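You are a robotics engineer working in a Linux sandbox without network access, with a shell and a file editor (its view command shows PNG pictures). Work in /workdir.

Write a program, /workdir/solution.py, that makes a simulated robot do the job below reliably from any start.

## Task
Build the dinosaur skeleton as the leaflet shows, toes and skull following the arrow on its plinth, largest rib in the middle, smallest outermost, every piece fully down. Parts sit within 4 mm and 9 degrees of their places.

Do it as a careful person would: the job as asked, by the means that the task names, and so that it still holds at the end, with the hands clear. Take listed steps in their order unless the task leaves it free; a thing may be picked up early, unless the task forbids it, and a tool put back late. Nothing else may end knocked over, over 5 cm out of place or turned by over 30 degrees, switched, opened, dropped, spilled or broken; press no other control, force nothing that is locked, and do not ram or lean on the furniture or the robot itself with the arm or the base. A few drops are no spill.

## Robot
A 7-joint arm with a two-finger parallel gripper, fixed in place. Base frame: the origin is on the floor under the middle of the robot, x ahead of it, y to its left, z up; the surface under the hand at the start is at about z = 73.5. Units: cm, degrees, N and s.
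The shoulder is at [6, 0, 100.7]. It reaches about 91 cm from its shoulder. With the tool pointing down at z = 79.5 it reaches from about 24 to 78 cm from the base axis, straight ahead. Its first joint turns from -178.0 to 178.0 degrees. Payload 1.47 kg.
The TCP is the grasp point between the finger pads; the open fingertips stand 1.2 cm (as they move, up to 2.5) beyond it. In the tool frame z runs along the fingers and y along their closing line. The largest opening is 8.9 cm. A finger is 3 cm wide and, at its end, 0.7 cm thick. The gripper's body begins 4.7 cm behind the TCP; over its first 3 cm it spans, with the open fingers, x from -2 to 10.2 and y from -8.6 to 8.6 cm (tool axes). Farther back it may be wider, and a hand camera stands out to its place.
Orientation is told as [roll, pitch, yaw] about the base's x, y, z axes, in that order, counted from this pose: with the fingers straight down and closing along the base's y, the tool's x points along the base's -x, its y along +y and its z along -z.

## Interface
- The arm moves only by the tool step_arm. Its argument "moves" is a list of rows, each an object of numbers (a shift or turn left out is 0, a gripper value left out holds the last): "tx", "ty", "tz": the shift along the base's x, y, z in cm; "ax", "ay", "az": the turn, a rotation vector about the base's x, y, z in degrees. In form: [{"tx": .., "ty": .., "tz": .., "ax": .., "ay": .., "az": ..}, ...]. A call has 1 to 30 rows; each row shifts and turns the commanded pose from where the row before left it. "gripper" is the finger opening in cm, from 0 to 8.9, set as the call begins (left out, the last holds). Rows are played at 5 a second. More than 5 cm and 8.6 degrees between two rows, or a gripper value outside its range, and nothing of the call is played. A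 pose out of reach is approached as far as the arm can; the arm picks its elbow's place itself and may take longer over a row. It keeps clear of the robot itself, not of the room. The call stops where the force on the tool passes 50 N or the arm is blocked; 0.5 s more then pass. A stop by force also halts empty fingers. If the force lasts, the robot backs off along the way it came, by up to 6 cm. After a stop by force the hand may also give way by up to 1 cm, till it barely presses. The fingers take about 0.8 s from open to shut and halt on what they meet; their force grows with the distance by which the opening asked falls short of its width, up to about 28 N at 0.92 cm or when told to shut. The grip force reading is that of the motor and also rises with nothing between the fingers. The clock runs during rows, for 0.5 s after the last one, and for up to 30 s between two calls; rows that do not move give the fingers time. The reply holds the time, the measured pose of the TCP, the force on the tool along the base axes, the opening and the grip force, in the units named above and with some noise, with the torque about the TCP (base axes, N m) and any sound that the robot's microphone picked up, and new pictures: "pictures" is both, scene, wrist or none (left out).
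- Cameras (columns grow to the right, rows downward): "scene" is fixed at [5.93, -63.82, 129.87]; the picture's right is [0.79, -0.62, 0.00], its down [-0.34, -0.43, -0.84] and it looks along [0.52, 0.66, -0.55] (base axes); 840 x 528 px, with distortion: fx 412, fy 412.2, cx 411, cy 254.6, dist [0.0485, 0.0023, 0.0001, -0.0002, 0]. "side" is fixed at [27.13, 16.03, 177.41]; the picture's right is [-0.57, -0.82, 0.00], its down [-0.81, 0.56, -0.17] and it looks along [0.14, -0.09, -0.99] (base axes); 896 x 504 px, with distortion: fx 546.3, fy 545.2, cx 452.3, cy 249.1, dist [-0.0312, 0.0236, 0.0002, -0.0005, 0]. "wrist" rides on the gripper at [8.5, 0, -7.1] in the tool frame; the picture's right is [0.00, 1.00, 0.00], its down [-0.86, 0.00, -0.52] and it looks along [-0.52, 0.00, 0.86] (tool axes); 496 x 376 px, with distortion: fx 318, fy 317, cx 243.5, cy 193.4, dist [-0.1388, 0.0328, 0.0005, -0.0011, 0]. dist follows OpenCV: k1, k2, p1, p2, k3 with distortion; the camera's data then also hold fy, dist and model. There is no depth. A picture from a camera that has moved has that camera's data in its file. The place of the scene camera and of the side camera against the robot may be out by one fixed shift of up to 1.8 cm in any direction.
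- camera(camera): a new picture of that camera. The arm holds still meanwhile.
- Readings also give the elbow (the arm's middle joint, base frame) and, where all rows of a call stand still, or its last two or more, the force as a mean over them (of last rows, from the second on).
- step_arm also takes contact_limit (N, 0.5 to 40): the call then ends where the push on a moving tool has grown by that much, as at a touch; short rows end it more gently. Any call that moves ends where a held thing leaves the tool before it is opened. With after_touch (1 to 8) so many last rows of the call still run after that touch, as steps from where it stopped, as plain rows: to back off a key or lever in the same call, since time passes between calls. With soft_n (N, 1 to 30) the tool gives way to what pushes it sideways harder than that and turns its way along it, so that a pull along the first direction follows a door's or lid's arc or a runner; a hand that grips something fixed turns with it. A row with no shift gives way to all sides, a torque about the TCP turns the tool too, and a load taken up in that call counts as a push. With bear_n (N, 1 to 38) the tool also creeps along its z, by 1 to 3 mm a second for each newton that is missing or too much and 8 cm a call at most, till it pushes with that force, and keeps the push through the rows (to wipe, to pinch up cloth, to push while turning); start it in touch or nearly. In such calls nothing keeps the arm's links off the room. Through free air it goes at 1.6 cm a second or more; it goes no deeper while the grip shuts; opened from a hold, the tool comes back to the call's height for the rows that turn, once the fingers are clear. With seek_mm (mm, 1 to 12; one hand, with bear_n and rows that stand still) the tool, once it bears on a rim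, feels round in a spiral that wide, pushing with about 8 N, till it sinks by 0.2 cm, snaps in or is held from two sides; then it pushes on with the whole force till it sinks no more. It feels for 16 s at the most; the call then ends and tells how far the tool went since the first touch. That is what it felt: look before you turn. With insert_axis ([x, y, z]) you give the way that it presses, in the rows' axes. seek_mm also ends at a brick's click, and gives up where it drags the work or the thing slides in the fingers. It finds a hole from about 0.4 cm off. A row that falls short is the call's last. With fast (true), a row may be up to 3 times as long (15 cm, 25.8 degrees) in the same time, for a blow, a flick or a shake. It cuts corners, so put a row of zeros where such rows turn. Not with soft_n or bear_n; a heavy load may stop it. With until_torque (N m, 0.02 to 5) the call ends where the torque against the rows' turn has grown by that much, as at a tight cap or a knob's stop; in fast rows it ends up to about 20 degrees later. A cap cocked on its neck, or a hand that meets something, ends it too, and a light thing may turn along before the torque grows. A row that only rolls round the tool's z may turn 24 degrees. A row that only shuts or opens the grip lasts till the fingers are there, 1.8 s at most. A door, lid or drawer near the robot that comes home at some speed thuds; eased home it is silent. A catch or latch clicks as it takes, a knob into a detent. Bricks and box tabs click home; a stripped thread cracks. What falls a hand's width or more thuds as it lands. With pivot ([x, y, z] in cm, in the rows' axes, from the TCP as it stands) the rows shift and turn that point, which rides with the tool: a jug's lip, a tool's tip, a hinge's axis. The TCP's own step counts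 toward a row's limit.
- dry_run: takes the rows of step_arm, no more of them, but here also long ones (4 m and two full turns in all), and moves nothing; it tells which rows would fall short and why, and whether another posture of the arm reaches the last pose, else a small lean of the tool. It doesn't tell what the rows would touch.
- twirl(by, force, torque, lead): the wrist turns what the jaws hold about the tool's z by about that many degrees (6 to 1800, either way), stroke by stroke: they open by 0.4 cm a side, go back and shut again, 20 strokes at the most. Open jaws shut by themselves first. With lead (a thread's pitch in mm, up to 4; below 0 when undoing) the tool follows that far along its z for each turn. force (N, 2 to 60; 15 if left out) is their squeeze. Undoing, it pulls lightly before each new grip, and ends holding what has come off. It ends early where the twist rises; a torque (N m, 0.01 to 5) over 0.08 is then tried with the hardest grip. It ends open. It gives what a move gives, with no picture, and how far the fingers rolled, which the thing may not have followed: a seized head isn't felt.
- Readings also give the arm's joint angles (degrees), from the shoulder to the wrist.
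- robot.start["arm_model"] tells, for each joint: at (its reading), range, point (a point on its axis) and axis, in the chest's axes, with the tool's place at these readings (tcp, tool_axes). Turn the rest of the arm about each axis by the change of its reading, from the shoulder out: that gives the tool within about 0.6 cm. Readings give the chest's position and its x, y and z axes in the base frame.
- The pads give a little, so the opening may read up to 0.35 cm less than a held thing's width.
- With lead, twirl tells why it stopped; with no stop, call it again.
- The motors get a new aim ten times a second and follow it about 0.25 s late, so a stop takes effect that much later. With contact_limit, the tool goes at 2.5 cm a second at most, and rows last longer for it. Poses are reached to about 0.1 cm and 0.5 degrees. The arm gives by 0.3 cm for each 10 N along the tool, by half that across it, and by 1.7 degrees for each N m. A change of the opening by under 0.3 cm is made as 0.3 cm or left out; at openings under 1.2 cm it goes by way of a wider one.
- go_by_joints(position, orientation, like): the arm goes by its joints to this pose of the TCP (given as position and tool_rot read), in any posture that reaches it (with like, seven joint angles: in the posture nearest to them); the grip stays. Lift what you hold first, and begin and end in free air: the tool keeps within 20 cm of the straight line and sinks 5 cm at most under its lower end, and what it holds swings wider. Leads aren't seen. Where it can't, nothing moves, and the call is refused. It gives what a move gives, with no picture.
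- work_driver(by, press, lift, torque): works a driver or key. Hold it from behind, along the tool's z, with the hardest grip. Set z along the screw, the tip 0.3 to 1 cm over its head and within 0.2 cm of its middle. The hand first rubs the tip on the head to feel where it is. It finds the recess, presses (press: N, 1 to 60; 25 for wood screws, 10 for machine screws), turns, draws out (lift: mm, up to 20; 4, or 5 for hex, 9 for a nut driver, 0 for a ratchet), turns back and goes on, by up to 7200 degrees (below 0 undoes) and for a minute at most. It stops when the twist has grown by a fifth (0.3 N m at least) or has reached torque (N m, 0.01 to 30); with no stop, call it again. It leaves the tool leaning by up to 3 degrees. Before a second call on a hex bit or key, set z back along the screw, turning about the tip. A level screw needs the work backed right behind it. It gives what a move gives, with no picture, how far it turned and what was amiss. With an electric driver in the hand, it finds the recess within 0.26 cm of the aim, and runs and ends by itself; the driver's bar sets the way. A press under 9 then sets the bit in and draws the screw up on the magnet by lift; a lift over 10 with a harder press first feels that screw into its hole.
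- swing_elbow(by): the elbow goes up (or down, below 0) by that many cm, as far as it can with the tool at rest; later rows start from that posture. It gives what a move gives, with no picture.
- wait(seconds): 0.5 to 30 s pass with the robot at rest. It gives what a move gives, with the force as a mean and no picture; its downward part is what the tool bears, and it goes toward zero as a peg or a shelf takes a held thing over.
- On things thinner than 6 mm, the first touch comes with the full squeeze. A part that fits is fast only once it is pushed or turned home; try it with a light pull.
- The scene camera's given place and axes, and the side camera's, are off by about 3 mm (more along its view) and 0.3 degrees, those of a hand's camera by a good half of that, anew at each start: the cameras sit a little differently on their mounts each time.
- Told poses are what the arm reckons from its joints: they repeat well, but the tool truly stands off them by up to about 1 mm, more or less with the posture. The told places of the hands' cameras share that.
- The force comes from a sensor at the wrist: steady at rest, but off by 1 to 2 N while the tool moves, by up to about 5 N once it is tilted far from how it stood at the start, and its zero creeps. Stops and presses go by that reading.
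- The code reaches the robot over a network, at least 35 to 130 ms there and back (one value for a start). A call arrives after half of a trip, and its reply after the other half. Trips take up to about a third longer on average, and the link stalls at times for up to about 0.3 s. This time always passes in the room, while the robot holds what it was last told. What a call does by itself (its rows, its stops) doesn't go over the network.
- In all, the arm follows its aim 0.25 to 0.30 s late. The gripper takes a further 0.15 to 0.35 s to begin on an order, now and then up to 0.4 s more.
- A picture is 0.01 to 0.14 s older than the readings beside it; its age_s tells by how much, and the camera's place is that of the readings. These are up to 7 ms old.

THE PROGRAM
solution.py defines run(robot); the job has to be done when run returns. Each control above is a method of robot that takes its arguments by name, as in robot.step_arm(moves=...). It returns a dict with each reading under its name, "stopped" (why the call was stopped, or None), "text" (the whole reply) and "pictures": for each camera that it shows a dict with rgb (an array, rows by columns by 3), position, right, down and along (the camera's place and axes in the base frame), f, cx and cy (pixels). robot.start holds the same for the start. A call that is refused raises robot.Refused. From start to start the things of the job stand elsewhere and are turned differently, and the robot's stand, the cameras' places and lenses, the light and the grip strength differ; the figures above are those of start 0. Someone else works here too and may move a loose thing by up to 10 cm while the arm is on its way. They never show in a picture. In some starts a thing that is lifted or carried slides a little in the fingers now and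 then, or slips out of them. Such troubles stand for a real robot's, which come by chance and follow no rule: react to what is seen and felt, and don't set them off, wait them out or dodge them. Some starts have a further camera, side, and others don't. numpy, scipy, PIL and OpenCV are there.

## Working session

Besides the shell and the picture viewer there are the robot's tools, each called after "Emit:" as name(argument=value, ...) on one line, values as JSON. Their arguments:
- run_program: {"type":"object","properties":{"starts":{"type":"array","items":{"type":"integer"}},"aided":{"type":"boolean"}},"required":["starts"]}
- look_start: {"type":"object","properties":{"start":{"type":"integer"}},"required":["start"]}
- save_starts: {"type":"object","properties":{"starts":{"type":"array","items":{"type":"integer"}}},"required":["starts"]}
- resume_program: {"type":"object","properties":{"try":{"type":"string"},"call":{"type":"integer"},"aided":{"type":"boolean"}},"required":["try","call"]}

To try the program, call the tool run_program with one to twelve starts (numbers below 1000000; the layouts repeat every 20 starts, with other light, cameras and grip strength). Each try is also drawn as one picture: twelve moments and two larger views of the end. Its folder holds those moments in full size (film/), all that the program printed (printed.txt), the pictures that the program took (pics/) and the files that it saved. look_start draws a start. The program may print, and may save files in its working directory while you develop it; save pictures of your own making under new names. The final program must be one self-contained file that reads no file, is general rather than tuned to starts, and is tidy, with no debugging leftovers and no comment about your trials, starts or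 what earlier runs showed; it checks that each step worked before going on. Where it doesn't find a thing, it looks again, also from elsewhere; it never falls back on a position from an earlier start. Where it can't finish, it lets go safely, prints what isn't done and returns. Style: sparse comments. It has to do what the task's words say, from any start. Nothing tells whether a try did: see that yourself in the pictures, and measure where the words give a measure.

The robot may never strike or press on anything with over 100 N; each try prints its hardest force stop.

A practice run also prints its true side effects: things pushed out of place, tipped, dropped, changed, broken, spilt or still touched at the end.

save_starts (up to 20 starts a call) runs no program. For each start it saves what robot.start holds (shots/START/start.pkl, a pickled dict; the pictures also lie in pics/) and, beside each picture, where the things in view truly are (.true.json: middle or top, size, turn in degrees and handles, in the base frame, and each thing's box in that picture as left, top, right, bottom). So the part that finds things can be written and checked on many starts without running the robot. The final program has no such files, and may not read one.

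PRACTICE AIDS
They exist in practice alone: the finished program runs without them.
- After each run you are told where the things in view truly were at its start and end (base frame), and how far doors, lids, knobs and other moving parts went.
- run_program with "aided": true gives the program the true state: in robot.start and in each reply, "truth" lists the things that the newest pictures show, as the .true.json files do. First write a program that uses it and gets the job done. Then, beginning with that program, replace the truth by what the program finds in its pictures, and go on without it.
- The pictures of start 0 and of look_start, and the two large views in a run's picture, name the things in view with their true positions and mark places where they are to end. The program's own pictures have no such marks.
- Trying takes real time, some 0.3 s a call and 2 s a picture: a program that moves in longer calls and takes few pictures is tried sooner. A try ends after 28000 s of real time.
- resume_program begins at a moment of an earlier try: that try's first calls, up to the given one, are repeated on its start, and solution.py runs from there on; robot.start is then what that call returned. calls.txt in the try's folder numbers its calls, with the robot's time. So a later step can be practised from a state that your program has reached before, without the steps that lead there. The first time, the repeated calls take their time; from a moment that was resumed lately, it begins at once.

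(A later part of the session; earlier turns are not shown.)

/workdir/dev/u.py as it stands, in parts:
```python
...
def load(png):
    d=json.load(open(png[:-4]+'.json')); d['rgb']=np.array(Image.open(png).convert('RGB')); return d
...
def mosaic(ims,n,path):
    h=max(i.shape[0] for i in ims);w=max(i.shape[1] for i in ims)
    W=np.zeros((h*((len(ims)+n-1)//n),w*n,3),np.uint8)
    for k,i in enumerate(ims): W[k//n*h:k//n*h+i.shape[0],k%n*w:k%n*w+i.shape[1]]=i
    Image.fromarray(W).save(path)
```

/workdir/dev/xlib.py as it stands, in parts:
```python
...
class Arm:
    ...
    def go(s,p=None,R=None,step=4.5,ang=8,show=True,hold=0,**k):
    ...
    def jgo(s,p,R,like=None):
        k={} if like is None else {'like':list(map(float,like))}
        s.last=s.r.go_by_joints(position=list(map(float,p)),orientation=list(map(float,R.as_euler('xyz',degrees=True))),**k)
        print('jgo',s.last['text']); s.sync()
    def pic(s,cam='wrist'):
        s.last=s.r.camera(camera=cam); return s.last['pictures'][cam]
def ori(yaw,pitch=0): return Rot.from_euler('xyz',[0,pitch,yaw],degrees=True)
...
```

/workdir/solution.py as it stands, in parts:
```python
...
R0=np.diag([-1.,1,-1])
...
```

Emit:
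run_program(starts=[0], aided=true)

```text
start 0: the program ran to its end; ended at 71 s after 62 calls; force stops 0; side effects: none; picture: runs/004_start0/film.png
truly, at the start (base frame, cm): dinosaur plinth middle [39.3, 2.8, 74.5], turned 2.0 degrees; thin leg middle [33.6, 29.0, 78.8], turned -87.0 degrees; thin leg middle [40.6, 29.4, 78.8], turned -87.0 degrees; thick leg middle [47.6, 29.5, 78.8], turned -87.0 degrees; thick leg middle [54.6, 29.9, 78.8], turned -87.0 degrees; cross bar middle [55.3, -20.6, 75.6], turned -98.0 degrees; cross bar middle [54.3, -27.5, 75.6], turned -98.0 degrees; backbone middle [43.5, 37.8, 81.2], turned -177.0 degrees; small rib middle [35.6, -18.0, 77.6], turned -98.0 degrees; medium rib middle [33.8, -31.9, 78.1], turned -98.0 degrees; large rib middle [44.6, -26.2, 78.7], turned -98.0 degrees; medium rib middle [45.5, -19.3, 78.1], turned -98.0 degrees; small rib middle [34.7, -24.9, 77.6], turned -98.0 degrees; tail bone middle [41.2, -32.9, 76.1], turned -98.0 degrees; tail bone middle [47.7, -33.7, 76.1], turned -98.0 degrees; skull middle [54.7, -34.0, 77.0], turned -98.0 degrees
truly, at the end (base frame, cm): dinosaur plinth middle [39.3, 2.8, 74.5], turned 2.0 degrees; thin leg middle [33.6, 29.0, 78.8], turned -87.0 degrees; thin leg middle [40.6, 29.4, 78.8], turned -87.0 degrees; thick leg middle [47.6, 29.5, 78.8], turned -87.0 degrees; thick leg middle [54.6, 29.9, 78.8], turned -87.0 degrees; cross bar middle [55.3, -20.6, 75.6], turned -98.0 degrees; cross bar middle [54.3, -27.5, 75.6], turned -98.0 degrees; backbone middle [43.5, 37.8, 81.2], turned -177.0 degrees; small rib middle [35.6, -18.0, 77.6], turned -98.0 degrees; medium rib middle [33.8, -31.9, 78.1], turned -98.0 degrees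; large rib middle [44.6, -26.2, 78.7], turned -98.0 degrees; medium rib middle [45.5, -19.3, 78.1], turned -98.0 degrees; small rib middle [34.7, -24.9, 77.6], turned -98.0 degrees; tail bone middle [41.2, -32.9, 76.1], turned -98.0 degrees; tail bone middle [47.7, -33.7, 76.1], turned -98.0 degrees; skull middle [54.7, -34.0, 77.0], turned -98.0 degrees
45.04, 100.02]
tool_rot: [-0.1, 0.2, -87.1]
ft_force: [0.1, -0.2, -0.2]
torque: [0.03, 0.01, 0.0]
grip_width: 8.88
grasp_force: 0.1
joint angles: [47.2, 21.5, 4.2, 83.6, -1.4, 75.0, -41.5]
elbow: [16.3, 11.7, 126.13]
chest position: [-0.01, 0.0, 100.7]
chest axes: [[1.0, 0.0, 0.0], [0.0, 1.0, 0.0], [0.0, 0.0, 1.0]]
go [31.4  39.02 86.09] [  0. -32. -87.] -> [31.3, 38.98, 86.06] [-0.1, -32.3, -86.9] F [0.3, 0.0, 0.3] [0.01, 0.03, -0.03] g 8.88 0.1 [62.8, 28.5, 2.1, 96.5, -15.7, 84.5, -22.6] None
go [37.4  39.32 86.09] [  0. -32. -87.] -> [37.4, 39.32, 85.99] [-0.1, -32.3, -86.9] F [0.1, -0.2, -0.3] [-0.02, -0.01, -0.02] g 8.88 0.1 [59.2, 34.5, 0.5, 87.3, -17.3, 86.3, -28.0] None
go [43.4  39.62 86.09] [  0. -32. -87.] -> [43.38, 39.61, 86.05] [-0.1, -32.3, -86.9] F [0.2, -0.2, -0.1] [0.03, 0.02, -0.03] g 8.88 0.1 [55.8, 41.9, -0.9, 75.2, -18.5, 89.4, -33.5] None
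go [49.4  39.92 86.09] [  0. -32. -87.] -> [49.32, 39.81, 86.01] [-0.2, -32.3, -86.9] F [0.3, -0.1, -0.3] [-0.04, 0.02, -0.02] g 8.88 0.0 [52.5, 52.0, -2.2, 58.3, -19.3, 94.5, -39.5] None
go [55.4  40.22 90.09] [  0. -32. -87.] -> [53.48, 40.13, 88.89] [0.2, -32.1, -87.0] F [-0.1, 0.1, 0.3] [0.01, -0.03, -0.01] g 8.88 0.0 [50.5, 71.7, -5.6, 18.7, -18.4, 111.9, -48.9] None
time_s: 69.7
position: [53.48, 40.13, 88.89]
tool_rot: [0.2, -32.1, -87.0]
ft_force: [-0.1, 0.1, 0.3]
torque: [0.01, -0.03, -0.01]
grip_width: 8.88
grasp_force: 0.0
joint angles: [50.5, 71.7, -5.6, 18.7, -18.4, 111.9, -48.9]
elbow: [25.09, 22.41, 104.91]
out of reach, approached as far as the arm can: row 2 (row 2: the arm is stretched; short by 2.2 cm and 0.0 degrees)
joints allow a turn about the tool's z of: [230.0, -130.0]
chest position: [-0.01, 0.0, 100.7]
chest axes: [[1.0, 0.0, 0.0], [0.0, 1.0, 0.0], [0.0, 0.0, 1.0]]
go [ 53.48  40.13 103.89] [  0.2 -32.1 -87. ] -> [53.37, 39.95, 90.05] [0.2, -32.3, -86.7] F [0.3, -0.1, 0.0] [0.0, 0.03, -0.03] g 8.88 0.0 [51.5, 67.3, -8.7, 25.1, -16.0, 109.9, -49.3] None
time_s: 70.7
position: [53.37, 39.95, 90.05]
tool_rot: [0.2, -32.3, -86.7]
ft_force: [0.3, -0.1, 0.0]
torque: [0.0, 0.03, -0.03]
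grip_width: 8.88
grasp_force: 0.0
joint angles: [51.5, 67.3, -8.7, 25.1, -16.0, 109.9, -49.3]
elbow: [24.69, 22.19, 107.21]
out of reach, approached as far as the arm can: row 1 (row 1: the arm is stretched; short by 2.6 cm and 0.0 degrees)
joints allow a turn about the tool's z of: [230.0, -130.0]
chest position: [-0.01, 0.0, 100.7]
chest axes: [[1.0, 0.0, 0.0], [0.0, 1.0, 0.0], [0.0, 0.0, 1.0]]
```

```bash
cd /workdir/dev; head -c 600 ../runs/004_start0/printed.txt; python3 -c "
from u import *
fs=sorted(glob.glob('../runs/004_start0/pics/*wrist.png'))[1:]
print(len(fs))
ims=[(255*(load(f)['rgb'][::-1,::-1]/255)**.6).astype(np.uint8) for f in fs]
mosaic(ims[:12],4,'../pics/a.png');mosaic(ims[12:],4,'../pics/b.png')
"
```

```text
{'name': 'dinosaur plinth', 'centre': [39.3, 2.8, 74.5], 'size': [21.0, 13.0, 2.0], 'yaw': 2.0, 'tilt': 0, 'foot_top_z': [73.5, 75.5]}
go [ 39.57 -32.65 101.43] [0. 0. 0.] -> [39.57, -32.65, 101.42] [0.0, 0.0, 0.0] F [-0.1, -0.1, 0.2] [0.01, -0.01, 0.0] g 8.88 0.0 [-43.8, -1.7, -0.4, 111.1, 0.0, 70.7, 135.8] None
jgo time_s: 6.2
position: [39.97, -14.98, 98.05]
tool_rot: [-0.1, -0.2, -98.2]
ft_force: [0.1, 0.2, 0.1]
torque: [-0.03, 0.02, 0.0]
grip_width: 8.88
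grasp_force: 0.0
joint angles: [-6.1, -20.3, -15.8, 134.2, -6.2, 65.5, -100.2]
elbow: [0.52, -0.8, 129.91]
chest position: [-0.01, 0.0, 22
```

View /workdir/pics/a.png

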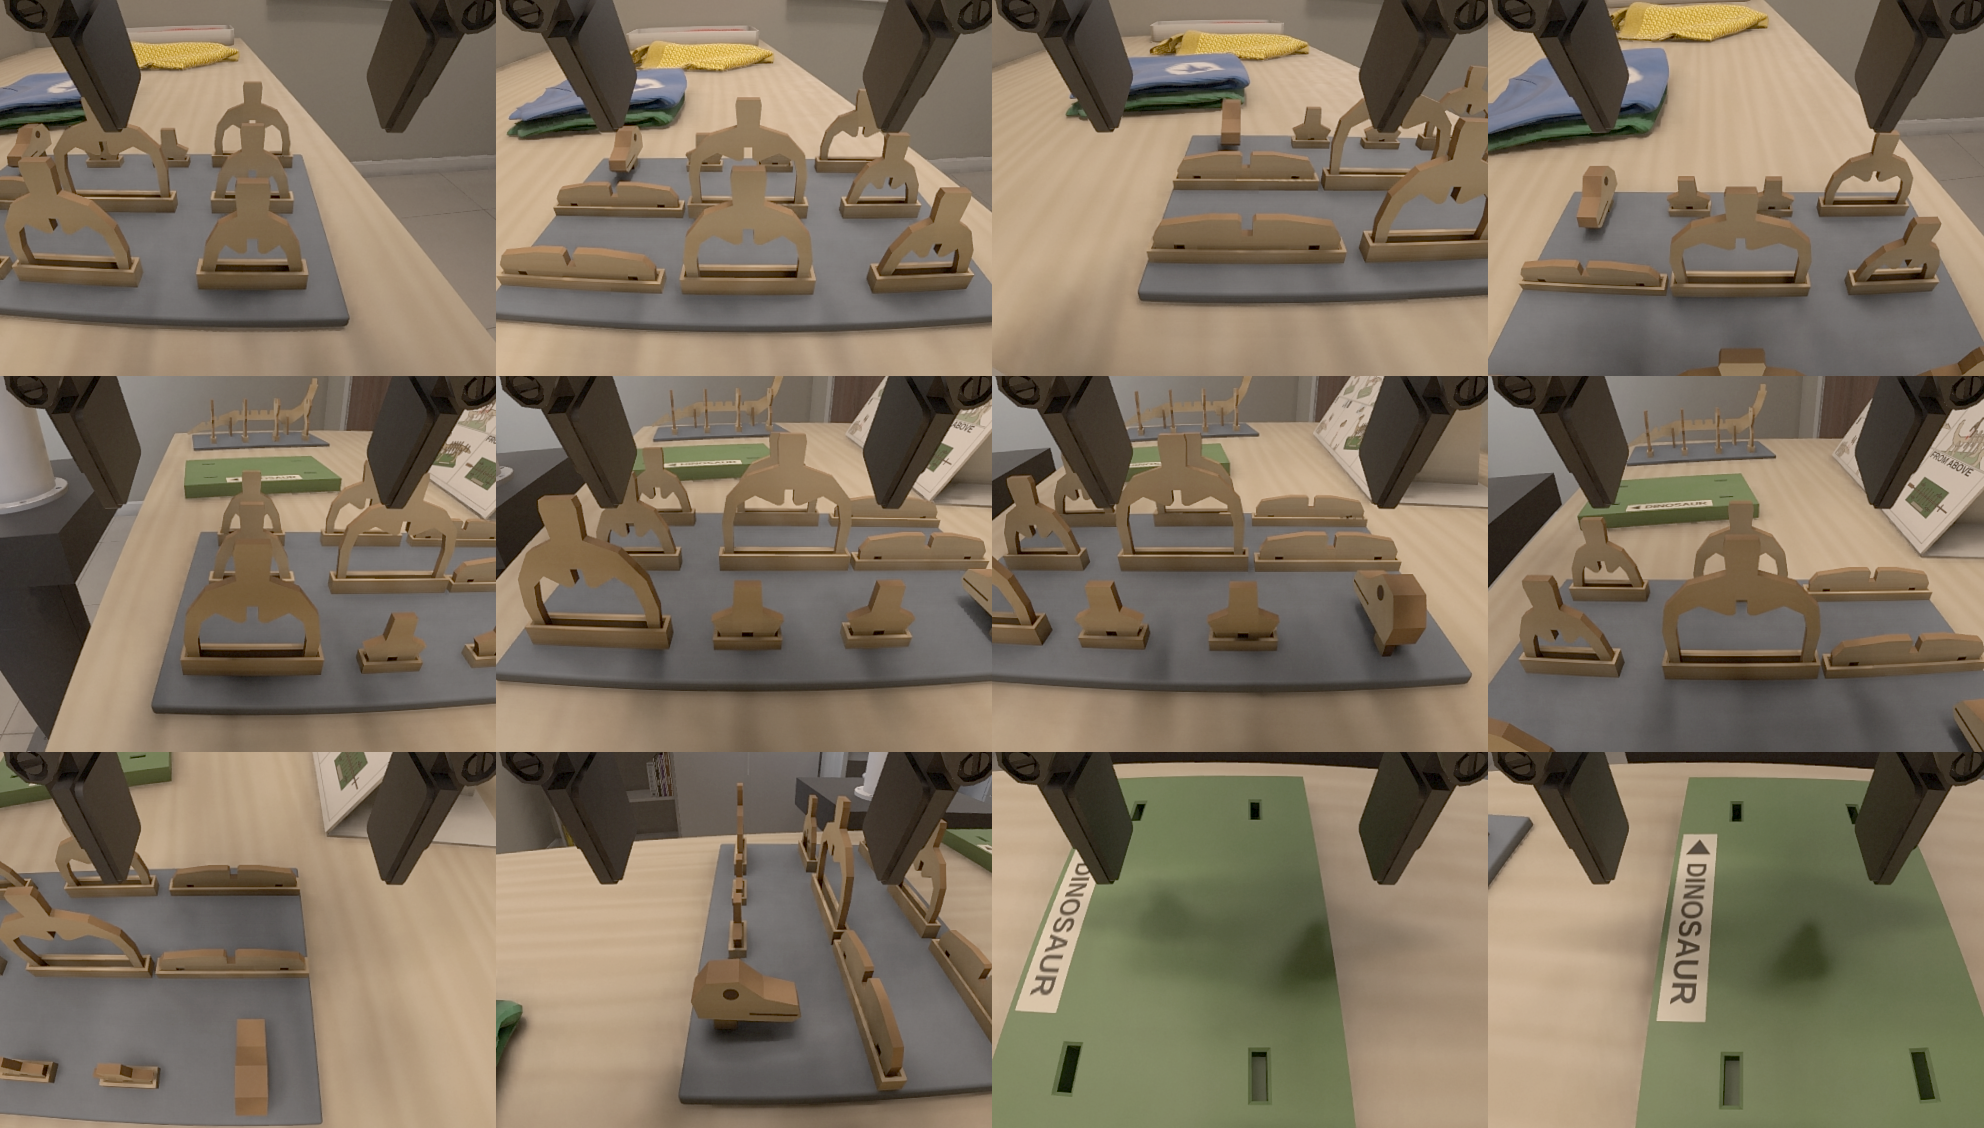

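View /workdir/pics/b.png

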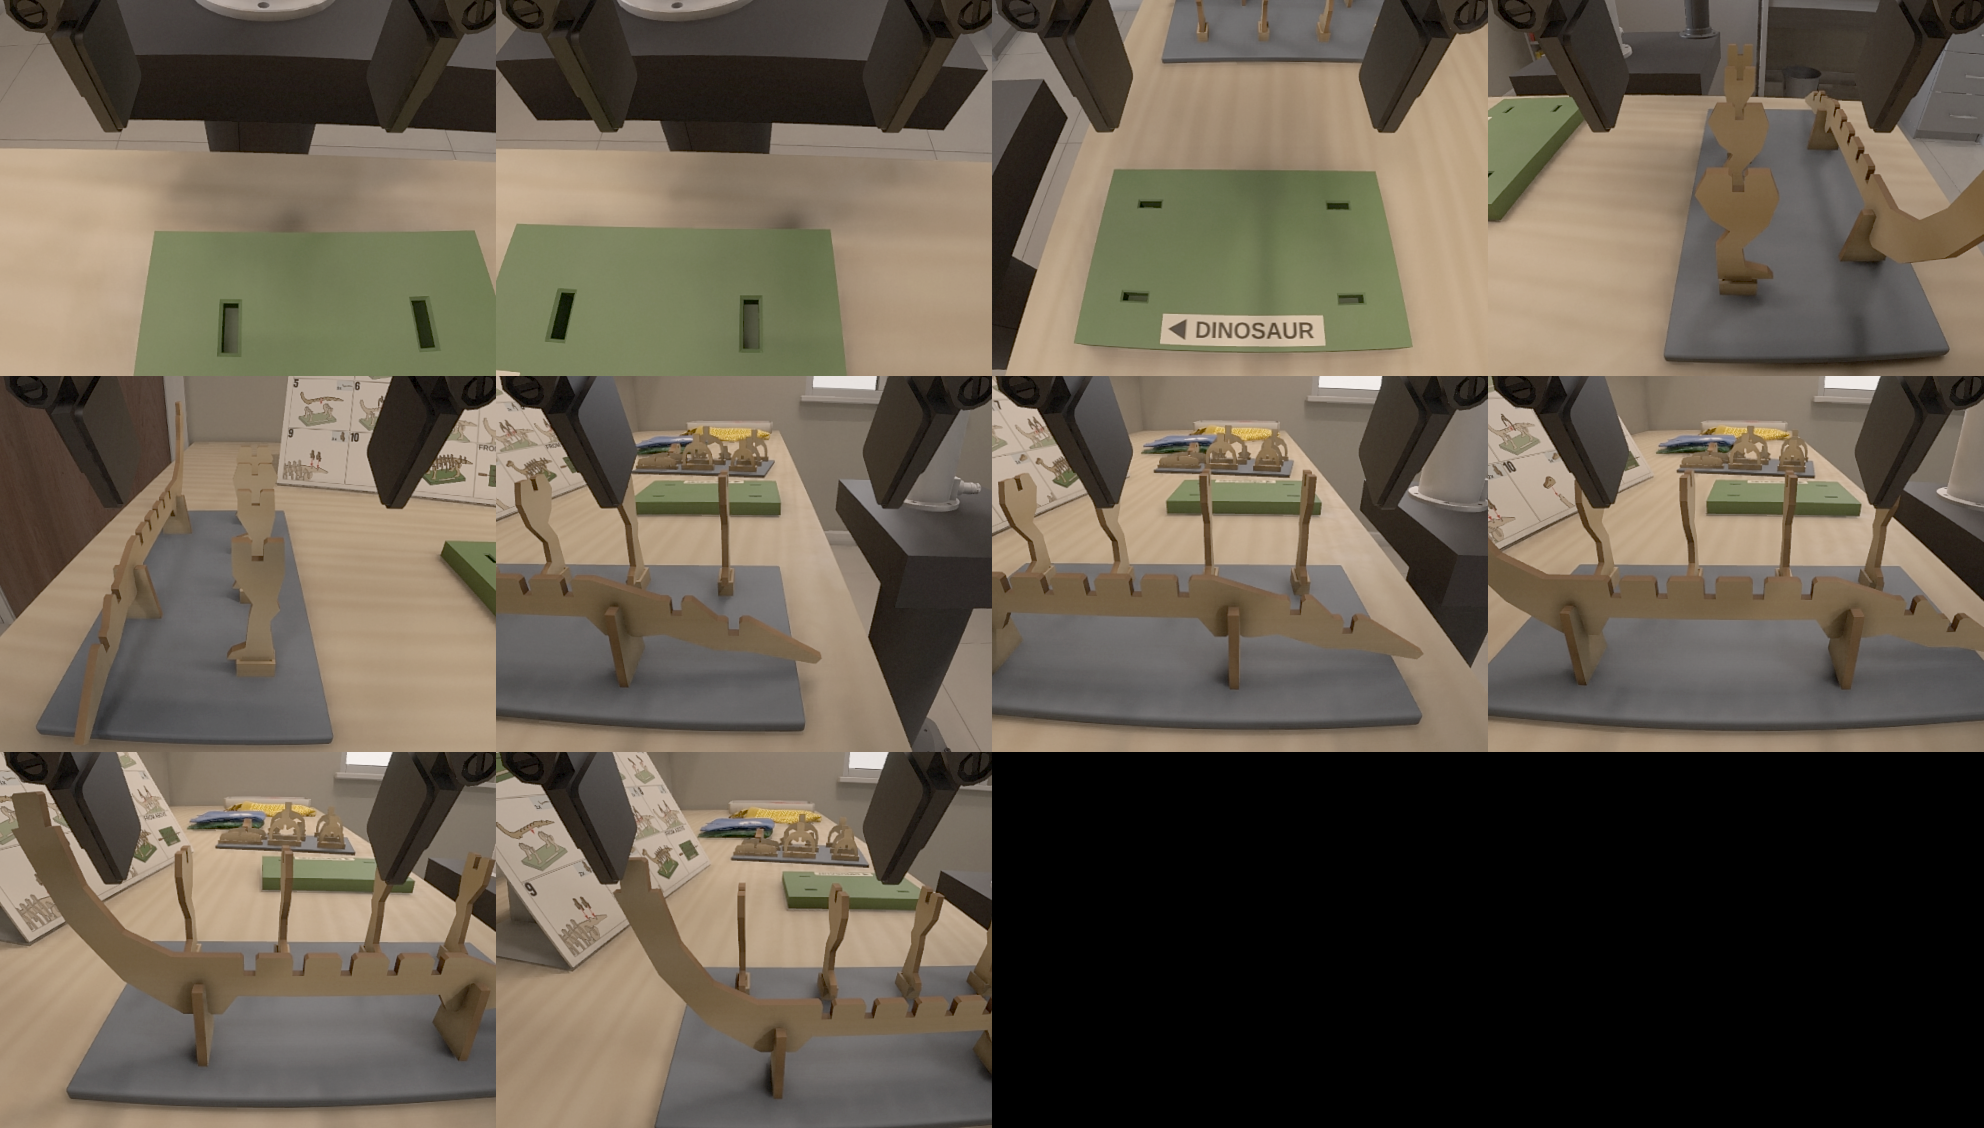

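```bash
cd /workdir; cat >> dev/xlib.py <<'E'
def nat(p,yaw):
    j1=np.degrees(np.arctan2(p[1],p[0]-6)); return [j1,10,0,100,0,70,(360+j1-yaw)%360-180]
LA=np.array([[-10.5,.2],[-3.5,.2],[3.5,.06],[10.5,.06],[-.21,8.5]])
LB=np.array([[9.8,7],[9.8,0],[-10,7],[-10,-7],[0,0],[0,7],[-10,0],[-2.5,-7],[4,-7],[11,-6.355]])
def fit2(L,P):
    a=L-L.mean(0);b=P-P.mean(0);th=np.arctan2((a[:,0]*b[:,1]-a[:,1]*b[:,0]).sum(),(a*b).sum())
    R=np.array([[np.cos(th),-np.sin(th)],[np.sin(th),np.cos(th)]]);o=P.mean(0)-R@L.mean(0)
    return np.array([o[0],o[1],np.degrees(th)])
def at(F,x,y,z):
    c,s=np.cos(np.radians(F[2])),np.sin(np.radians(F[2]));return np.array([F[0]+c*x-s*y,F[1]+s*x+c*y,z])
def racks(T):
    a=[t for t in T if 'leg' in t['name'] or t['name']=='backbone']
    b=[t for t in T if t not in a and 'plinth' not in t['name']]
    return fit2(LA,np.array([t['centre'][:2] for t in a])),fit2(LB,np.array([t['centre'][:2] for t in b]))
E
cat dev/xlib.py > solution.py; cat >> solution.py <<'E'
def run(robot):
    a=Arm(robot); A,B=racks(robot.start['truth']); print(A,B)
    cam=robot.start['pictures']['scene']; log=[]
    def turn(p,yaw): a.jgo(p,ori(yaw),nat(p,yaw)); a.go(p,ori(yaw))
    turn([39,3,90],182)
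    for g in (0.5,2.0):
        a.go([39,3,79],gripper=g,hold=5); a.go([39,3,77],step=.1,contact_limit=3); print(a.last['text']); a.go([39,3,80])
    a.go([39,3,98])
    items=[('thin',at(A,-10.5,0,83.3),A[2]+90,2.0,9),('thick',at(A,3.5,0,83.3),A[2]+90,2.0,9),('back',at(A,0,8.5,80.0),A[2]+180,1.6,0),
      ('bar',at(B,9.8,7,76.9),B[2]+180,1.2,2.6),('small',at(B,-10,7,80.9),B[2]+180,1.4,6.6),('medium',at(B,0,7,82),B[2]+180,1.4,7.7),('large',at(B,0,0,83.1),B[2]+180,1.4,8.8),
      ('tail',at(B,-2.5,-7,77.9),B[2]+180,1.4,3.6),('skull',at(B,11,-7,78.4),B[2]+90,1.6,2.6)]
    for name,top,yaw,d,h in items:
        print('=====',name)
        p=top+[0,0,2.5-d]
        turn([p[0],p[1],98],yaw)
        a.go(p+[0,0,3],gripper=2.8 if name=='skull' else 1.8,hold=2); a.pic()
        a.go(p,step=1); a.go(gripper=0,hold=4); a.pic(); a.go(p+[0,0,.5],step=.25,hold=2);a.go(p+[0,0,3],step=.5); a.go([p[0],p[1],100]); a.pic()
        dist={'back':22,'skull':9,'tail':9,'bar':10}.get(name,12.5)
        q=cam['position']+cam['along']*dist+[0,0,h/2+2.5-d-(3 if name=='back' else 0)]
        a.go([40,-40,115],ori(141.7))
        a.go(q,hold=2); log.append((name,a.pic('scene'),a.last['position'],a.last['tool_rot']))
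        a.go(q+cam['right']*2+[0,0,2],hold=2); log.append((name,a.pic('scene'),a.last['position'],a.last['tool_rot']))
        if name in('thin','skull','tail'):
            a.go(q,ori(141.7+90),hold=2); log.append((name,a.pic('scene'),a.last['position'],a.last['tool_rot']))
        if name=='skull':
            a.go(q+[0,0,1],ori(141.7)*Rot.from_euler('x',50,degrees=True),hold=2); log.append((name,a.pic('scene'),a.last['position'],a.last['tool_rot']))
        a.go([40,-40,115],ori(141.7)); a.go([p[0],p[1],100],ori(yaw)); a.go(p+[0,0,2.5]); a.go(p,step=.3,contact_limit=5); a.go(gripper=2.8,hold=4); a.go([p[0],p[1],98])
    pickle.dump(log,open('log.pkl','wb'))
E
```

```text
(no output)
```

Emit:
run_program(starts=[0], aided=true)

```text
start 0: the program crashed; ended at 37 s after 23 calls; force stops 0; side effects: dino leg is still touched; picture: runs/005_start0/film.png
truly, at the start (base frame, cm): dinosaur plinth middle [39.3, 2.8, 74.5], turned 2.0 degrees; thin leg middle [33.6, 29.0, 78.8], turned -87.0 degrees; thin leg middle [40.6, 29.4, 78.8], turned -87.0 degrees; thick leg middle [47.6, 29.5, 78.8], turned -87.0 degrees; thick leg middle [54.6, 29.9, 78.8], turned -87.0 degrees; cross bar middle [55.3, -20.6, 75.6], turned -98.0 degrees; cross bar middle [54.3, -27.5, 75.6], turned -98.0 degrees; backbone middle [43.5, 37.8, 81.2], turned -177.0 degrees; small rib middle [35.6, -18.0, 77.6], turned -98.0 degrees; medium rib middle [33.8, -31.9, 78.1], turned -98.0 degrees; large rib middle [44.6, -26.2, 78.7], turned -98.0 degrees; medium rib middle [45.5, -19.3, 78.1], turned -98.0 degrees; small rib middle [34.7, -24.9, 77.6], turned -98.0 degrees; tail bone middle [41.2, -32.9, 76.1], turned -98.0 degrees; tail bone middle [47.7,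 -33.7, 76.1], turned -98.0 degrees; skull middle [54.7, -34.0, 77.0], turned -98.0 degrees
truly, at the end (base frame, cm): dinosaur plinth middle [39.3, 2.8, 74.5], turned 2.0 degrees; thin leg middle [23.3, -49.2, 117.4], turned -39.0 degrees; thin leg middle [40.6, 29.4, 78.8], turned -87.0 degrees; thick leg middle [47.6, 29.5, 78.8], turned -87.0 degrees; thick leg middle [54.6, 29.9, 78.8], turned -87.0 degrees; cross bar middle [55.3, -20.6, 75.6], turned -98.0 degrees; cross bar middle [54.3, -27.5, 75.6], turned -98.0 degrees; backbone middle [43.5, 37.8, 81.2], turned -177.0 degrees; small rib middle [35.6, -18.0, 77.6], turned -98.0 degrees; medium rib middle [33.8, -31.9, 78.1], turned -98.0 degrees; large rib middle [44.6, -26.2, 78.7], turned -98.0 degrees; medium rib middle [45.5, -19.3, 78.1], turned -98.0 degrees; small rib middle [34.7, -24.9, 77.6], turned -98.0 degrees; tail bone middle [41.2, -32.9, 76.1], turned -98.0 degrees; tail bone middle [47.7, -33.7, 76.1], turned -98.0 degrees; skull middle [54.7, -34.0, 77.0], turned -98.0 degrees
.9] None
go [33.62 28.82 86.8 ] [ 0.   0.  92.7] -> [33.67, 28.79, 86.85] [0.1, 0.1, 92.9] F [0.0, 0.0, 0.2] [0.0, 0.0, 0.01] g 1.73 0.0 [29.2, -5.2, 16.9, 140.0, 2.1, 45.0, 131.7] None
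go [33.62 28.82 83.8 ] [ 0.   0.  92.7] -> [33.65, 28.76, 83.86] [0.1, 0.1, 92.9] F [0.1, -0.2, 0.0] [0.04, 0.02, 0.01] g 1.73 0.0 [29.0, -1.3, 17.2, 141.8, 0.6, 39.6, 132.9] None
go [33.62 28.82 83.8 ] [ 0.   0.  92.7] -> [33.64, 28.76, 83.86] [-0.2, -0.3, 92.9] F [-0.3, -0.2, 0.0] [0.02, -0.01, 0.01] g 0.48 27.1 [29.0, -1.6, 17.2, 142.3, 0.8, 38.9, 132.7] None
go [33.62 28.82 84.3 ] [ 0.   0.  92.7] -> [33.63, 28.78, 84.28] [-0.3, -0.3, 92.9] F [0.2, -0.1, -0.1] [0.03, 0.03, 0.0] g 0.48 26.8 [29.0, -2.2, 17.2, 142.1, 1.1, 39.7, 132.5] None
go [33.62 28.82 86.8 ] [ 0.   0.  92.7] -> [33.63, 28.79, 86.83] [-0.3, -0.3, 92.9] F [0.3, -0.1, 0.2] [0.03, 0.04, 0.0] g 0.48 26.5 [29.0, -5.5, 17.1, 140.6, 2.4, 44.3, 131.5] None
go [ 33.62  28.82 100.  ] [ 0.   0.  92.7] -> [33.69, 28.75, 100.05] [-0.2, -0.3, 92.9] F [0.1, 0.1, -0.2] [0.0, 0.01, -0.01] g 0.48 27.0 [28.3, -15.6, 16.1, 127.0, 4.7, 67.7, 129.2] None
go [ 40. -40. 115.] [  0.    0.  141.7] -> [40.1, -40.11, 115.09] [-0.2, 0.0, 141.6] F [0.0, -0.2, 0.1] [0.03, 0.01, 0.0] g 0.53 27.1 [-2.9, 24.7, -67.6, 68.6, 23.3, 100.6, -25.6] None
go [ 12.4  -55.62 128.01] [  0.    0.  141.7] -> [23.5, -49.29, 122.88] [-0.1, 0.0, 141.6] F [0.1, -0.1, -0.1] [0.02, 0.03, -0.01] g 0.53 26.7 [-58.8, 37.6, -51.4, 20.9, 36.9, 127.3, -40.8] None
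time_s: 36.7
position: [23.5, -49.29, 122.88]
tool_rot: [-0.1, 0.0, 141.6]
ft_force: [0.1, -0.1, -0.1]
torque: [0.02, 0.03, -0.01]
grip_width: 0.53
grasp_force: 26.7
joint angles: [-58.8, 37.6, -51.4, 20.9, 36.9, 127.3, -40.8]
elbow: [13.08, -19.58, 121.9]
out of reach, approached as far as the arm can: row 5 (row 5: the arm is stretched; short by 0.9 cm and 0.0 degrees)
joints allow a turn about the tool's z of: [220.0, -140.0]
chest position: [-0.01, -0.01, 100.7]
chest axes: [[1.0, -0.0001, 0.0], [0.0001, 1.0, 0.0], [0.0, 0.0, 1.0]]
Traceback (most recent call last):
  File "solution.py", line 68, in run
    a.go(q,hold=2); log.append((name,a.pic('scene'),a.last['position'],a.last['tool_rot']))
                                                    ~~~~~~^^^^^^^^^^^^
KeyError: 'position'
```

```bash
cd /workdir; grep -v -e '^chest' -e '^elbow' runs/005_start0/printed.txt | sed -n 1,62p | cut -c1-220; python3 - <<'E'
import re
for f in('dev/xlib.py','solution.py'):
    s=open(f).read()
    s=s.replace("s.last=s.r.camera(camera=cam); return s.last['pictures'][cam]","return s.r.camera(camera=cam)['pictures'][cam]")
    s=s.replace("141.7","cy").replace("; log=[]\n","; log=[]; cy=np.degrees(np.arctan2(-cam['right'][1],-cam['right'][0]))\n").replace("[40,-40,115]","[40,-25,115]")
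    s=re.sub(r"    turn\(\[39,3,90.*?a.go\(\[39,3,98\]\)\n","",s,flags=re.S)
    open(f,'w').write(s)
E
cat shots/11/pics/000_scene.json
```

```text
[44.10802381 29.32005836  2.73470885] [ 44.6146975  -26.24253553  -7.49577579]
jgo time_s: 3.4
position: [38.96, 2.97, 90.05]
tool_rot: [0.0, 0.0, -177.8]
ft_force: [0.2, -0.1, -0.3]
torque: [0.02, 0.02, 0.0]
grip_width: 8.88
grasp_force: 0.1
joint angles: [4.3, -22.2, 0.8, 150.4, 0.4, 51.8, 2.6]
go [39.  3. 90.] [   0.    0. -178.] -> [39.02, 3.05, 89.9] [0.0, -0.1, -178.3] F [0.4, 0.1, -0.1] [-0.02, 0.06, 0.0] g 8.88 0.1 [4.2, -21.9, 1.0, 150.4, 0.5, 51.6, 3.2] None
go [39.  3. 79.] [   0.    0. -178.] -> [38.98, 3.08, 78.92] [-0.1, 0.1, -178.3] F [-0.1, -0.2, 0.1] [0.04, -0.01, 0.0] g 0.55 0.1 [4.1, -4.9, 1.2, 157.3, 0.4, 27.5, 3.3] None
go [39.  3. 77.] [   0.    0. -178.] -> [39.01, 2.99, 77.96] [-0.1, 0.1, -178.3] F [0.2, 0.1, 0.3] [-0.01, 0.03, -0.01] g 0.0 6.1 [4.1, -2.9, 1.1, 157.4, 0.3, 25.3, 3.2] stopped in row 12: the force on the tool changed b
time_s: 9.4
position: [39.01, 2.99, 77.96]
tool_rot: [-0.1, 0.1, -178.3]
ft_force: [0.2, 0.1, 0.3]
torque: [-0.01, 0.03, -0.01]
grip_width: 0.0
grasp_force: 6.1
joint angles: [4.1, -2.9, 1.1, 157.4, 0.3, 25.3, 3.2]
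joints allow a turn about the tool's z of: [170.0, -180.0]
stopped in row 12: the force on the tool changed by as much as was asked; the commanded pose now lies on the row's line, as far along as the tool got
time_s: 9.4
position: [39.01, 2.99, 77.96]
tool_rot: [-0.1, 0.1, -178.3]
ft_force: [0.2, 0.1, 0.3]
torque: [-0.01, 0.03, -0.01]
grip_width: 0.0
grasp_force: 6.1
joint angles: [4.1, -2.9, 1.1, 157.4, 0.3, 25.3, 3.2]
joints allow a turn about the tool's z of: [170.0, -180.0]
stopped in row 12: the force on the tool changed by as much as was asked; the commanded pose now lies on the row's line, as far along as the tool got
go [39.  3. 80.] [-1.000e-01  1.000e-01 -1.783e+02] -> [38.99, 3.07, 80.04] [-0.1, 0.2, -178.3] F [0.0, -0.3, -0.1] [0.05, -0.01, -0.01] g 0.39 0.0 [4.1, -7.1, 1.2, 157.0, 0.4, 30.0, 3.3] None
go [39.  3. 79.] [-1.000e-01  1.000e-01 -1.783e+02] -> [39.0, 3.01, 79.05] [-0.1, 0.2, -178.3] F [0.3, -0.1, 0.1] [0.01, 0.04, 0.01] g 2.0 0.1 [4.1, -5.2, 1.2, 157.3, 0.3, 27.7, 3.2] None
go [39.  3. 77.] [-1.000e-01  1.000e-01 -1.783e+02] -> [39.02, 3.02, 77.98] [0.0, 0.1, -178.3] F [-0.5, 0.3, 0.5] [-0.04, -0.02, 0.02] g 2.0 0.1 [4.0, -2.9, 1.2, 157.4, 0.2, 25.5, 3.3] stopped in row 13: the force on the
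time_s: 15.2
position: [39.02, 3.02, 77.98]
tool_rot: [0.0, 0.1, -178.3]
ft_force: [-0.5, 0.3, 0.5]
torque: [-0.04, -0.02, 0.02]
grip_width: 2.0
grasp_force: 0.1
joint angles: [4.0, -2.9, 1.2, 157.4, 0.2, 25.5, 3.3]
joints allow a turn about the tool's z of: [170.0, -180.0]
stopped in row 13: the force on the tool changed by as much as was asked; the commanded pose now lies on the row's line, as far along as the tool got
time_s: 15.2
position: [39.02, 3.02, 77.98]
tool_rot: [0.0, 0.1, -178.3]
ft_force: [-0.5, 0.3, 0.5]
torque: [-0.04, -0.02, 0.02]
grip_width: 2.0
grasp_force: 0.1
joint angles: [4.0, -2.9, 1.2, 157.4, 0.2, 25.5, 3.3]
joints allow a turn about the tool's z of: [170.0, -180.0]
stopped in row 13: the force on the tool changed by as much as was asked; the commanded pose now lies on the row's line, as far along as the tool got
go [39.  3. 80.] [ 0.000e+00  1.000e-01 -1.783e+02] -> [38.99, 3.0, 80.07] [-0.1, 0.2, -178.3] F [0.0, -0.3, 0.0] [0.04, 0.0, -0.01] g 2.0 0.1 [4.1, -7.3, 1.2, 157.1, 0.4, 29.9, 3.2] None
go [39.  3. 98.] [ 0.000e+00  1.000e-01 -1.783e+02] -> [38.98, 3.03, 98.0] [-0.1, 0.4, -178.3] F [0.0, 0.2, -0.3] [-0.01, -0.01, 0.0] g 2.0 0.1 [4.1, -28.1, 1.0, 141.3, 0.6, 66.4, 3.0] None
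===== thin
jgo time_s: 20.8
position: [33.56, 28.86, 97.96]
tool_rot: [0.1, 0.1, 92.8]
ft_force: [0.4, -0.1, 0.0]
{"position": [22.26, -49.05, 129.34], "right": [0.9665, -0.2565, 0.0], "down": [-0.2152, -0.8108, -0.5443], "along": [0.1396, 0.526, -0.8389], "f": 367.7, "cx": 411.0, "cy": 254.6, "fy": 367.9, "dist": [0.0485, 0.0023, 0.0001, -0.0002, 0], "model": "radial", "age_s": 0.028}
```

Emit:
run_program(starts=[11], aided=true)

```text
start 11: the program ran to its end; ended at 298 s after 206 calls; force stops 0; side effects: none; picture: runs/006_start11/film.png
truly, at the start (base frame, cm): dinosaur plinth middle [32.4, -7.4, 74.5], turned 136.0 degrees; thin leg middle [30.4, 15.1, 78.8], turned -91.0 degrees; thin leg middle [37.4, 15.0, 78.8], turned -91.0 degrees; thick leg middle [44.4, 14.8, 78.8], turned -91.0 degrees; thick leg middle [51.4, 14.7, 78.8], turned -91.0 degrees; cross bar middle [49.8, -34.0, 75.6], turned -90.0 degrees; cross bar middle [49.8, -41.0, 75.6], turned -90.0 degrees; backbone middle [40.8, 23.3, 81.2], turned 179.0 degrees; small rib middle [30.0, -34.0, 77.6], turned -90.0 degrees; medium rib middle [30.0, -48.0, 78.1], turned -90.0 degrees; large rib middle [40.0, -41.0, 78.7], turned -90.0 degrees; medium rib middle [40.0, -34.0, 78.1], turned -90.0 degrees; small rib middle [30.0, -41.0, 77.6], turned -90.0 degrees; tail bone middle [37.5, -48.0, 76.1], turned -90.0 degrees; tail bone middle [44.0, -48.0, 76.1], turned -90.0 degrees; skull middle [51.0, -47.3, 77.0], turned -90.0 degrees
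truly, at the end (base frame, cm): dinosaur plinth middle [32.4, -7.4, 74.5], turned 136.0 degrees; thin leg middle [30.4, 15.1, 78.8], turned -91.0 degrees; thin leg middle [37.4, 15.0, 78.8], turned -91.0 degrees; thick leg middle [44.4, 14.8, 78.8], turned -91.0 degrees; thick leg middle [51.4, 14.7, 78.8], turned -91.0 degrees; cross bar middle [49.8, -34.0, 75.6], turned -90.0 degrees; cross bar middle [49.8, -41.0, 75.6], turned -90.0 degrees; backbone middle [40.8, 23.3, 81.2], turned 179.0 degrees; small rib middle [30.0, -34.0, 77.8], turned -90.0 degrees; medium rib middle [30.0, -48.0, 78.1], turned -90.0 degrees; large rib middle [39.9, -41.0, 78.7], turned -90.0 degrees; medium rib middle [40.0, -34.0, 78.1], turned -90.0 degrees; small rib middle [30.0, -41.0, 77.8], turned -90.0 degrees; tail bone middle [37.5, -48.0, 76.1], turned -90.0 degrees; tail bone middle [44.0, -48.0, 76.1], turned -90.0 degrees; skull middle [51.0, -47.4, 77.0], turned -90.0 degrees
1, 0.0] g 1.48 27.9 [-45.7, 47.5, -1.6, 75.6, 1.3, 56.7, 42.4] None
go [ 51.   -47.99  82.3 ] [ 0.  0. 90.] -> [50.95, -47.96, 82.33] [-0.1, 0.2, 90.1] F [-0.7, 0.3, -0.2] [-0.04, -0.11, 0.0] g 1.48 27.7 [-45.6, 45.4, -1.8, 74.8, 1.4, 59.6, 42.4] None
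go [ 51.   -47.99 100.  ] [ 0.  0. 90.] -> [50.93, -47.96, 99.89] [-0.1, 0.2, 90.0] F [-0.3, 0.0, 0.2] [0.0, -0.05, 0.0] g 1.48 27.9 [-45.3, 41.6, -3.0, 52.4, 1.9, 85.9, 42.3] None
go [ 40. -25. 115.] [  0.    0.  165.1] -> [39.96, -24.98, 114.96] [0.0, 0.4, 165.0] F [-0.5, 0.0, 0.3] [0.0, -0.07, -0.01] g 1.48 27.9 [-41.6, -9.3, 4.5, 96.9, 0.9, 91.9, -22.1] None
go [ 23.52 -44.32 123.99] [  0.    0.  165.1] -> [23.47, -44.3, 123.94] [0.0, 0.1, 165.0] F [-0.4, -0.1, 0.3] [0.02, -0.06, 0.0] g 1.48 28.0 [-57.5, 12.7, -14.9, 54.8, 3.6, 112.8, -55.6] None
go [ 25.45 -44.83 125.99] [  0.    0.  165.1] -> [25.41, -44.81, 125.94] [0.0, 0.1, 165.0] F [-0.8, 0.0, 0.1] [0.0, -0.12, -0.01] g 1.48 27.7 [-60.5, 25.2, -14.5, 31.3, 7.5, 124.0, -54.3] None
go [ 23.52 -44.32 123.99] [   0.     0.  -104.9] -> [23.47, -44.37, 123.91] [0.1, 0.3, -104.9] F [-0.7, -0.2, 0.1] [0.02, -0.11, 0.0] g 1.48 28.6 [-64.8, 13.0, -5.2, 54.1, 1.5, 113.2, -144.4] None
go [ 23.52 -44.32 124.99] [ 50.    0.  165.1] -> [23.47, -44.4, 124.97] [50.2, 0.3, 165.4] F [-0.4, 0.0, 0.1] [0.04, -0.01, 0.05] g 1.48 28.1 [-83.3, -25.8, 21.2, 113.7, -28.6, 54.7, -36.9] None
go [ 40. -25. 115.] [  0.    0.  165.1] -> [39.93, -25.03, 115.03] [0.0, 0.2, 165.1] F [-0.7, 0.4, 0.5] [-0.04, -0.08, -0.01] g 1.48 27.5 [-69.0, -10.4, 28.4, 96.5, 5.0, 92.5, -25.9] None
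go [ 51.   -47.99 100.  ] [ 0.  0. 90.] -> [50.93, -48.03, 100.1] [0.1, 0.4, 90.0] F [-0.5, 0.0, 0.1] [0.0, -0.07, -0.01] g 1.48 27.7 [-57.7, 43.1, 21.9, 51.6, -15.1, 87.3, 49.3] None
go [ 51.   -47.99  81.8 ] [ 0.  0. 90.] -> [50.9, -48.15, 81.99] [0.0, 0.6, 90.0] F [-0.5, -0.3, 0.5] [0.03, -0.08, 0.0] g 1.48 27.6 [-60.7, 47.7, 20.6, 74.4, -17.8, 60.6, 52.3] None
go [ 51.   -47.99  79.3 ] [ 0.  0. 90.] -> [50.92, -48.04, 79.31] [0.1, 0.4, 90.0] F [-0.7, -0.1, 0.2] [0.0, -0.1, 0.01] g 1.48 27.9 [-60.2, 49.8, 19.8, 75.2, -18.1, 57.9, 52.6] None
go [ 51.   -47.99  79.3 ] [ 0.  0. 90.] -> [50.91, -48.04, 79.21] [0.1, 0.4, 90.0] F [-0.7, -0.1, 0.3] [0.01, -0.11, 0.01] g 2.85 0.0 [-60.2, 49.8, 19.7, 75.2, -18.2, 57.7, 52.6] None
go [ 51.   -47.99  98.  ] [ 0.  0. 90.] -> [50.83, -48.04, 97.79] [0.1, 0.3, 90.0] F [-1.0, 0.1, -0.8] [-0.01, -0.13, 0.0] g 2.85 0.0 [-58.8, 42.1, 21.9, 57.2, -14.9, 82.9, 49.7] None
```

```bash
cd /workdir/dev; python3 -c "
from u import *
L=pickle.load(open('../runs/006_start11/log.pkl','rb'))
print([l[0] for l in L])
ims=[cv2.resize((255*(l[1]['rgb']/255)**.6).astype(np.uint8),None,fx=.55,fy=.55,interpolation=cv2.INTER_AREA) for i,l in enumerate(L) if i in(0,2,3,5,7,9,11,13,15,17,18,21)]
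mosaic(ims,4,'../pics/a.png')
"
```

```text
['thin', 'thin', 'thin', 'thick', 'thick', 'back', 'back', 'bar', 'bar', 'small', 'small', 'medium', 'medium', 'large', 'large', 'tail', 'tail', 'tail', 'skull', 'skull', 'skull', 'skull']
```

View /workdir/pics/a.png

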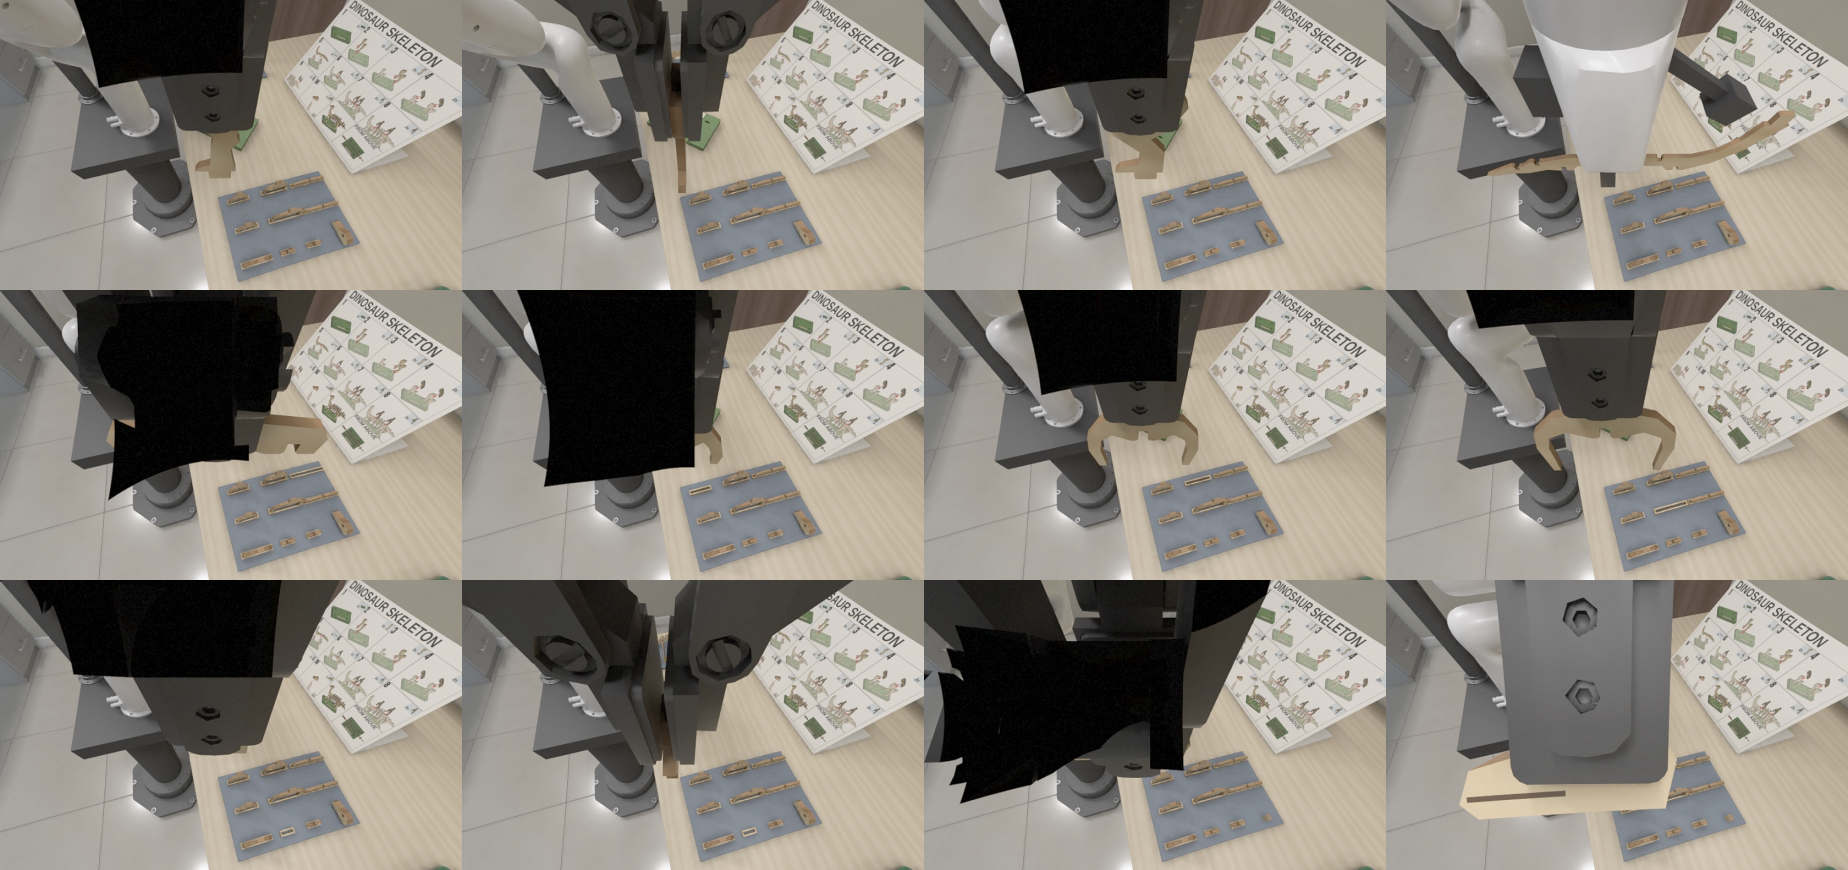

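```bash
cd /workdir; python3 - <<'E'
s=open('solution.py').read()
i=s.index("        q=cam['position']"); j=s.index("        a.go([40,-25,115],ori(cy)); a.go([p[0]")
s=s[:i]+'''        Rf=Rot.from_matrix(np.c_[cam['right'],-cam['along'],cam['down']]@R0)
        q=cam['position']+cam['along']*dist-cam['down']*(h/2+2.5-d-(1 if name=='back' else 0))
        a.go([40,-25,115],ori(cy)); a.go(q+cam['along']*5,Rf)
        def shot(q,R): a.go(q,R,hold=2); log.append((name,a.pic('scene'),a.last['position'],a.last['tool_rot']))
        shot(q,Rf); shot(q+cam['along']*4,Rf)
        if name=='back':
            for x in (-11,-4,4,11): shot(q-cam['along']*6+cam['right']*x,Rf)
        if name in('thin',):
            shot(q+cam['down']*6,Rot.from_rotvec(cam['down']*-np.pi/2)*Rf)
        if name=='skull':
            shot(cam['position']+cam['along']*11,Rot.from_rotvec(cam['right']*-np.radians(55))*Rf)
'''+s[j:]
s=s.replace("{'back':22,'skull':9,'tail':9,'bar':10}.get(name,12.5)","{'back':17,'skull':7,'tail':7,'bar':7}.get(name,9)")
open('solution.py','w').write(s)
E
cd dev; python3 -c "
from u import *
fs=sorted(glob.glob('../runs/006_start11/pics/*wrist.png'))[1:]
ims=[(255*(load(f)['rgb'][::-1,::-1][:,140:360]/255)**.6).astype(np.uint8) for f in fs]
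mosaic(ims[0::3]+ims[1::3]+ims[2::3],9,'../pics/a.png')
"
```

```text
(no output)
```

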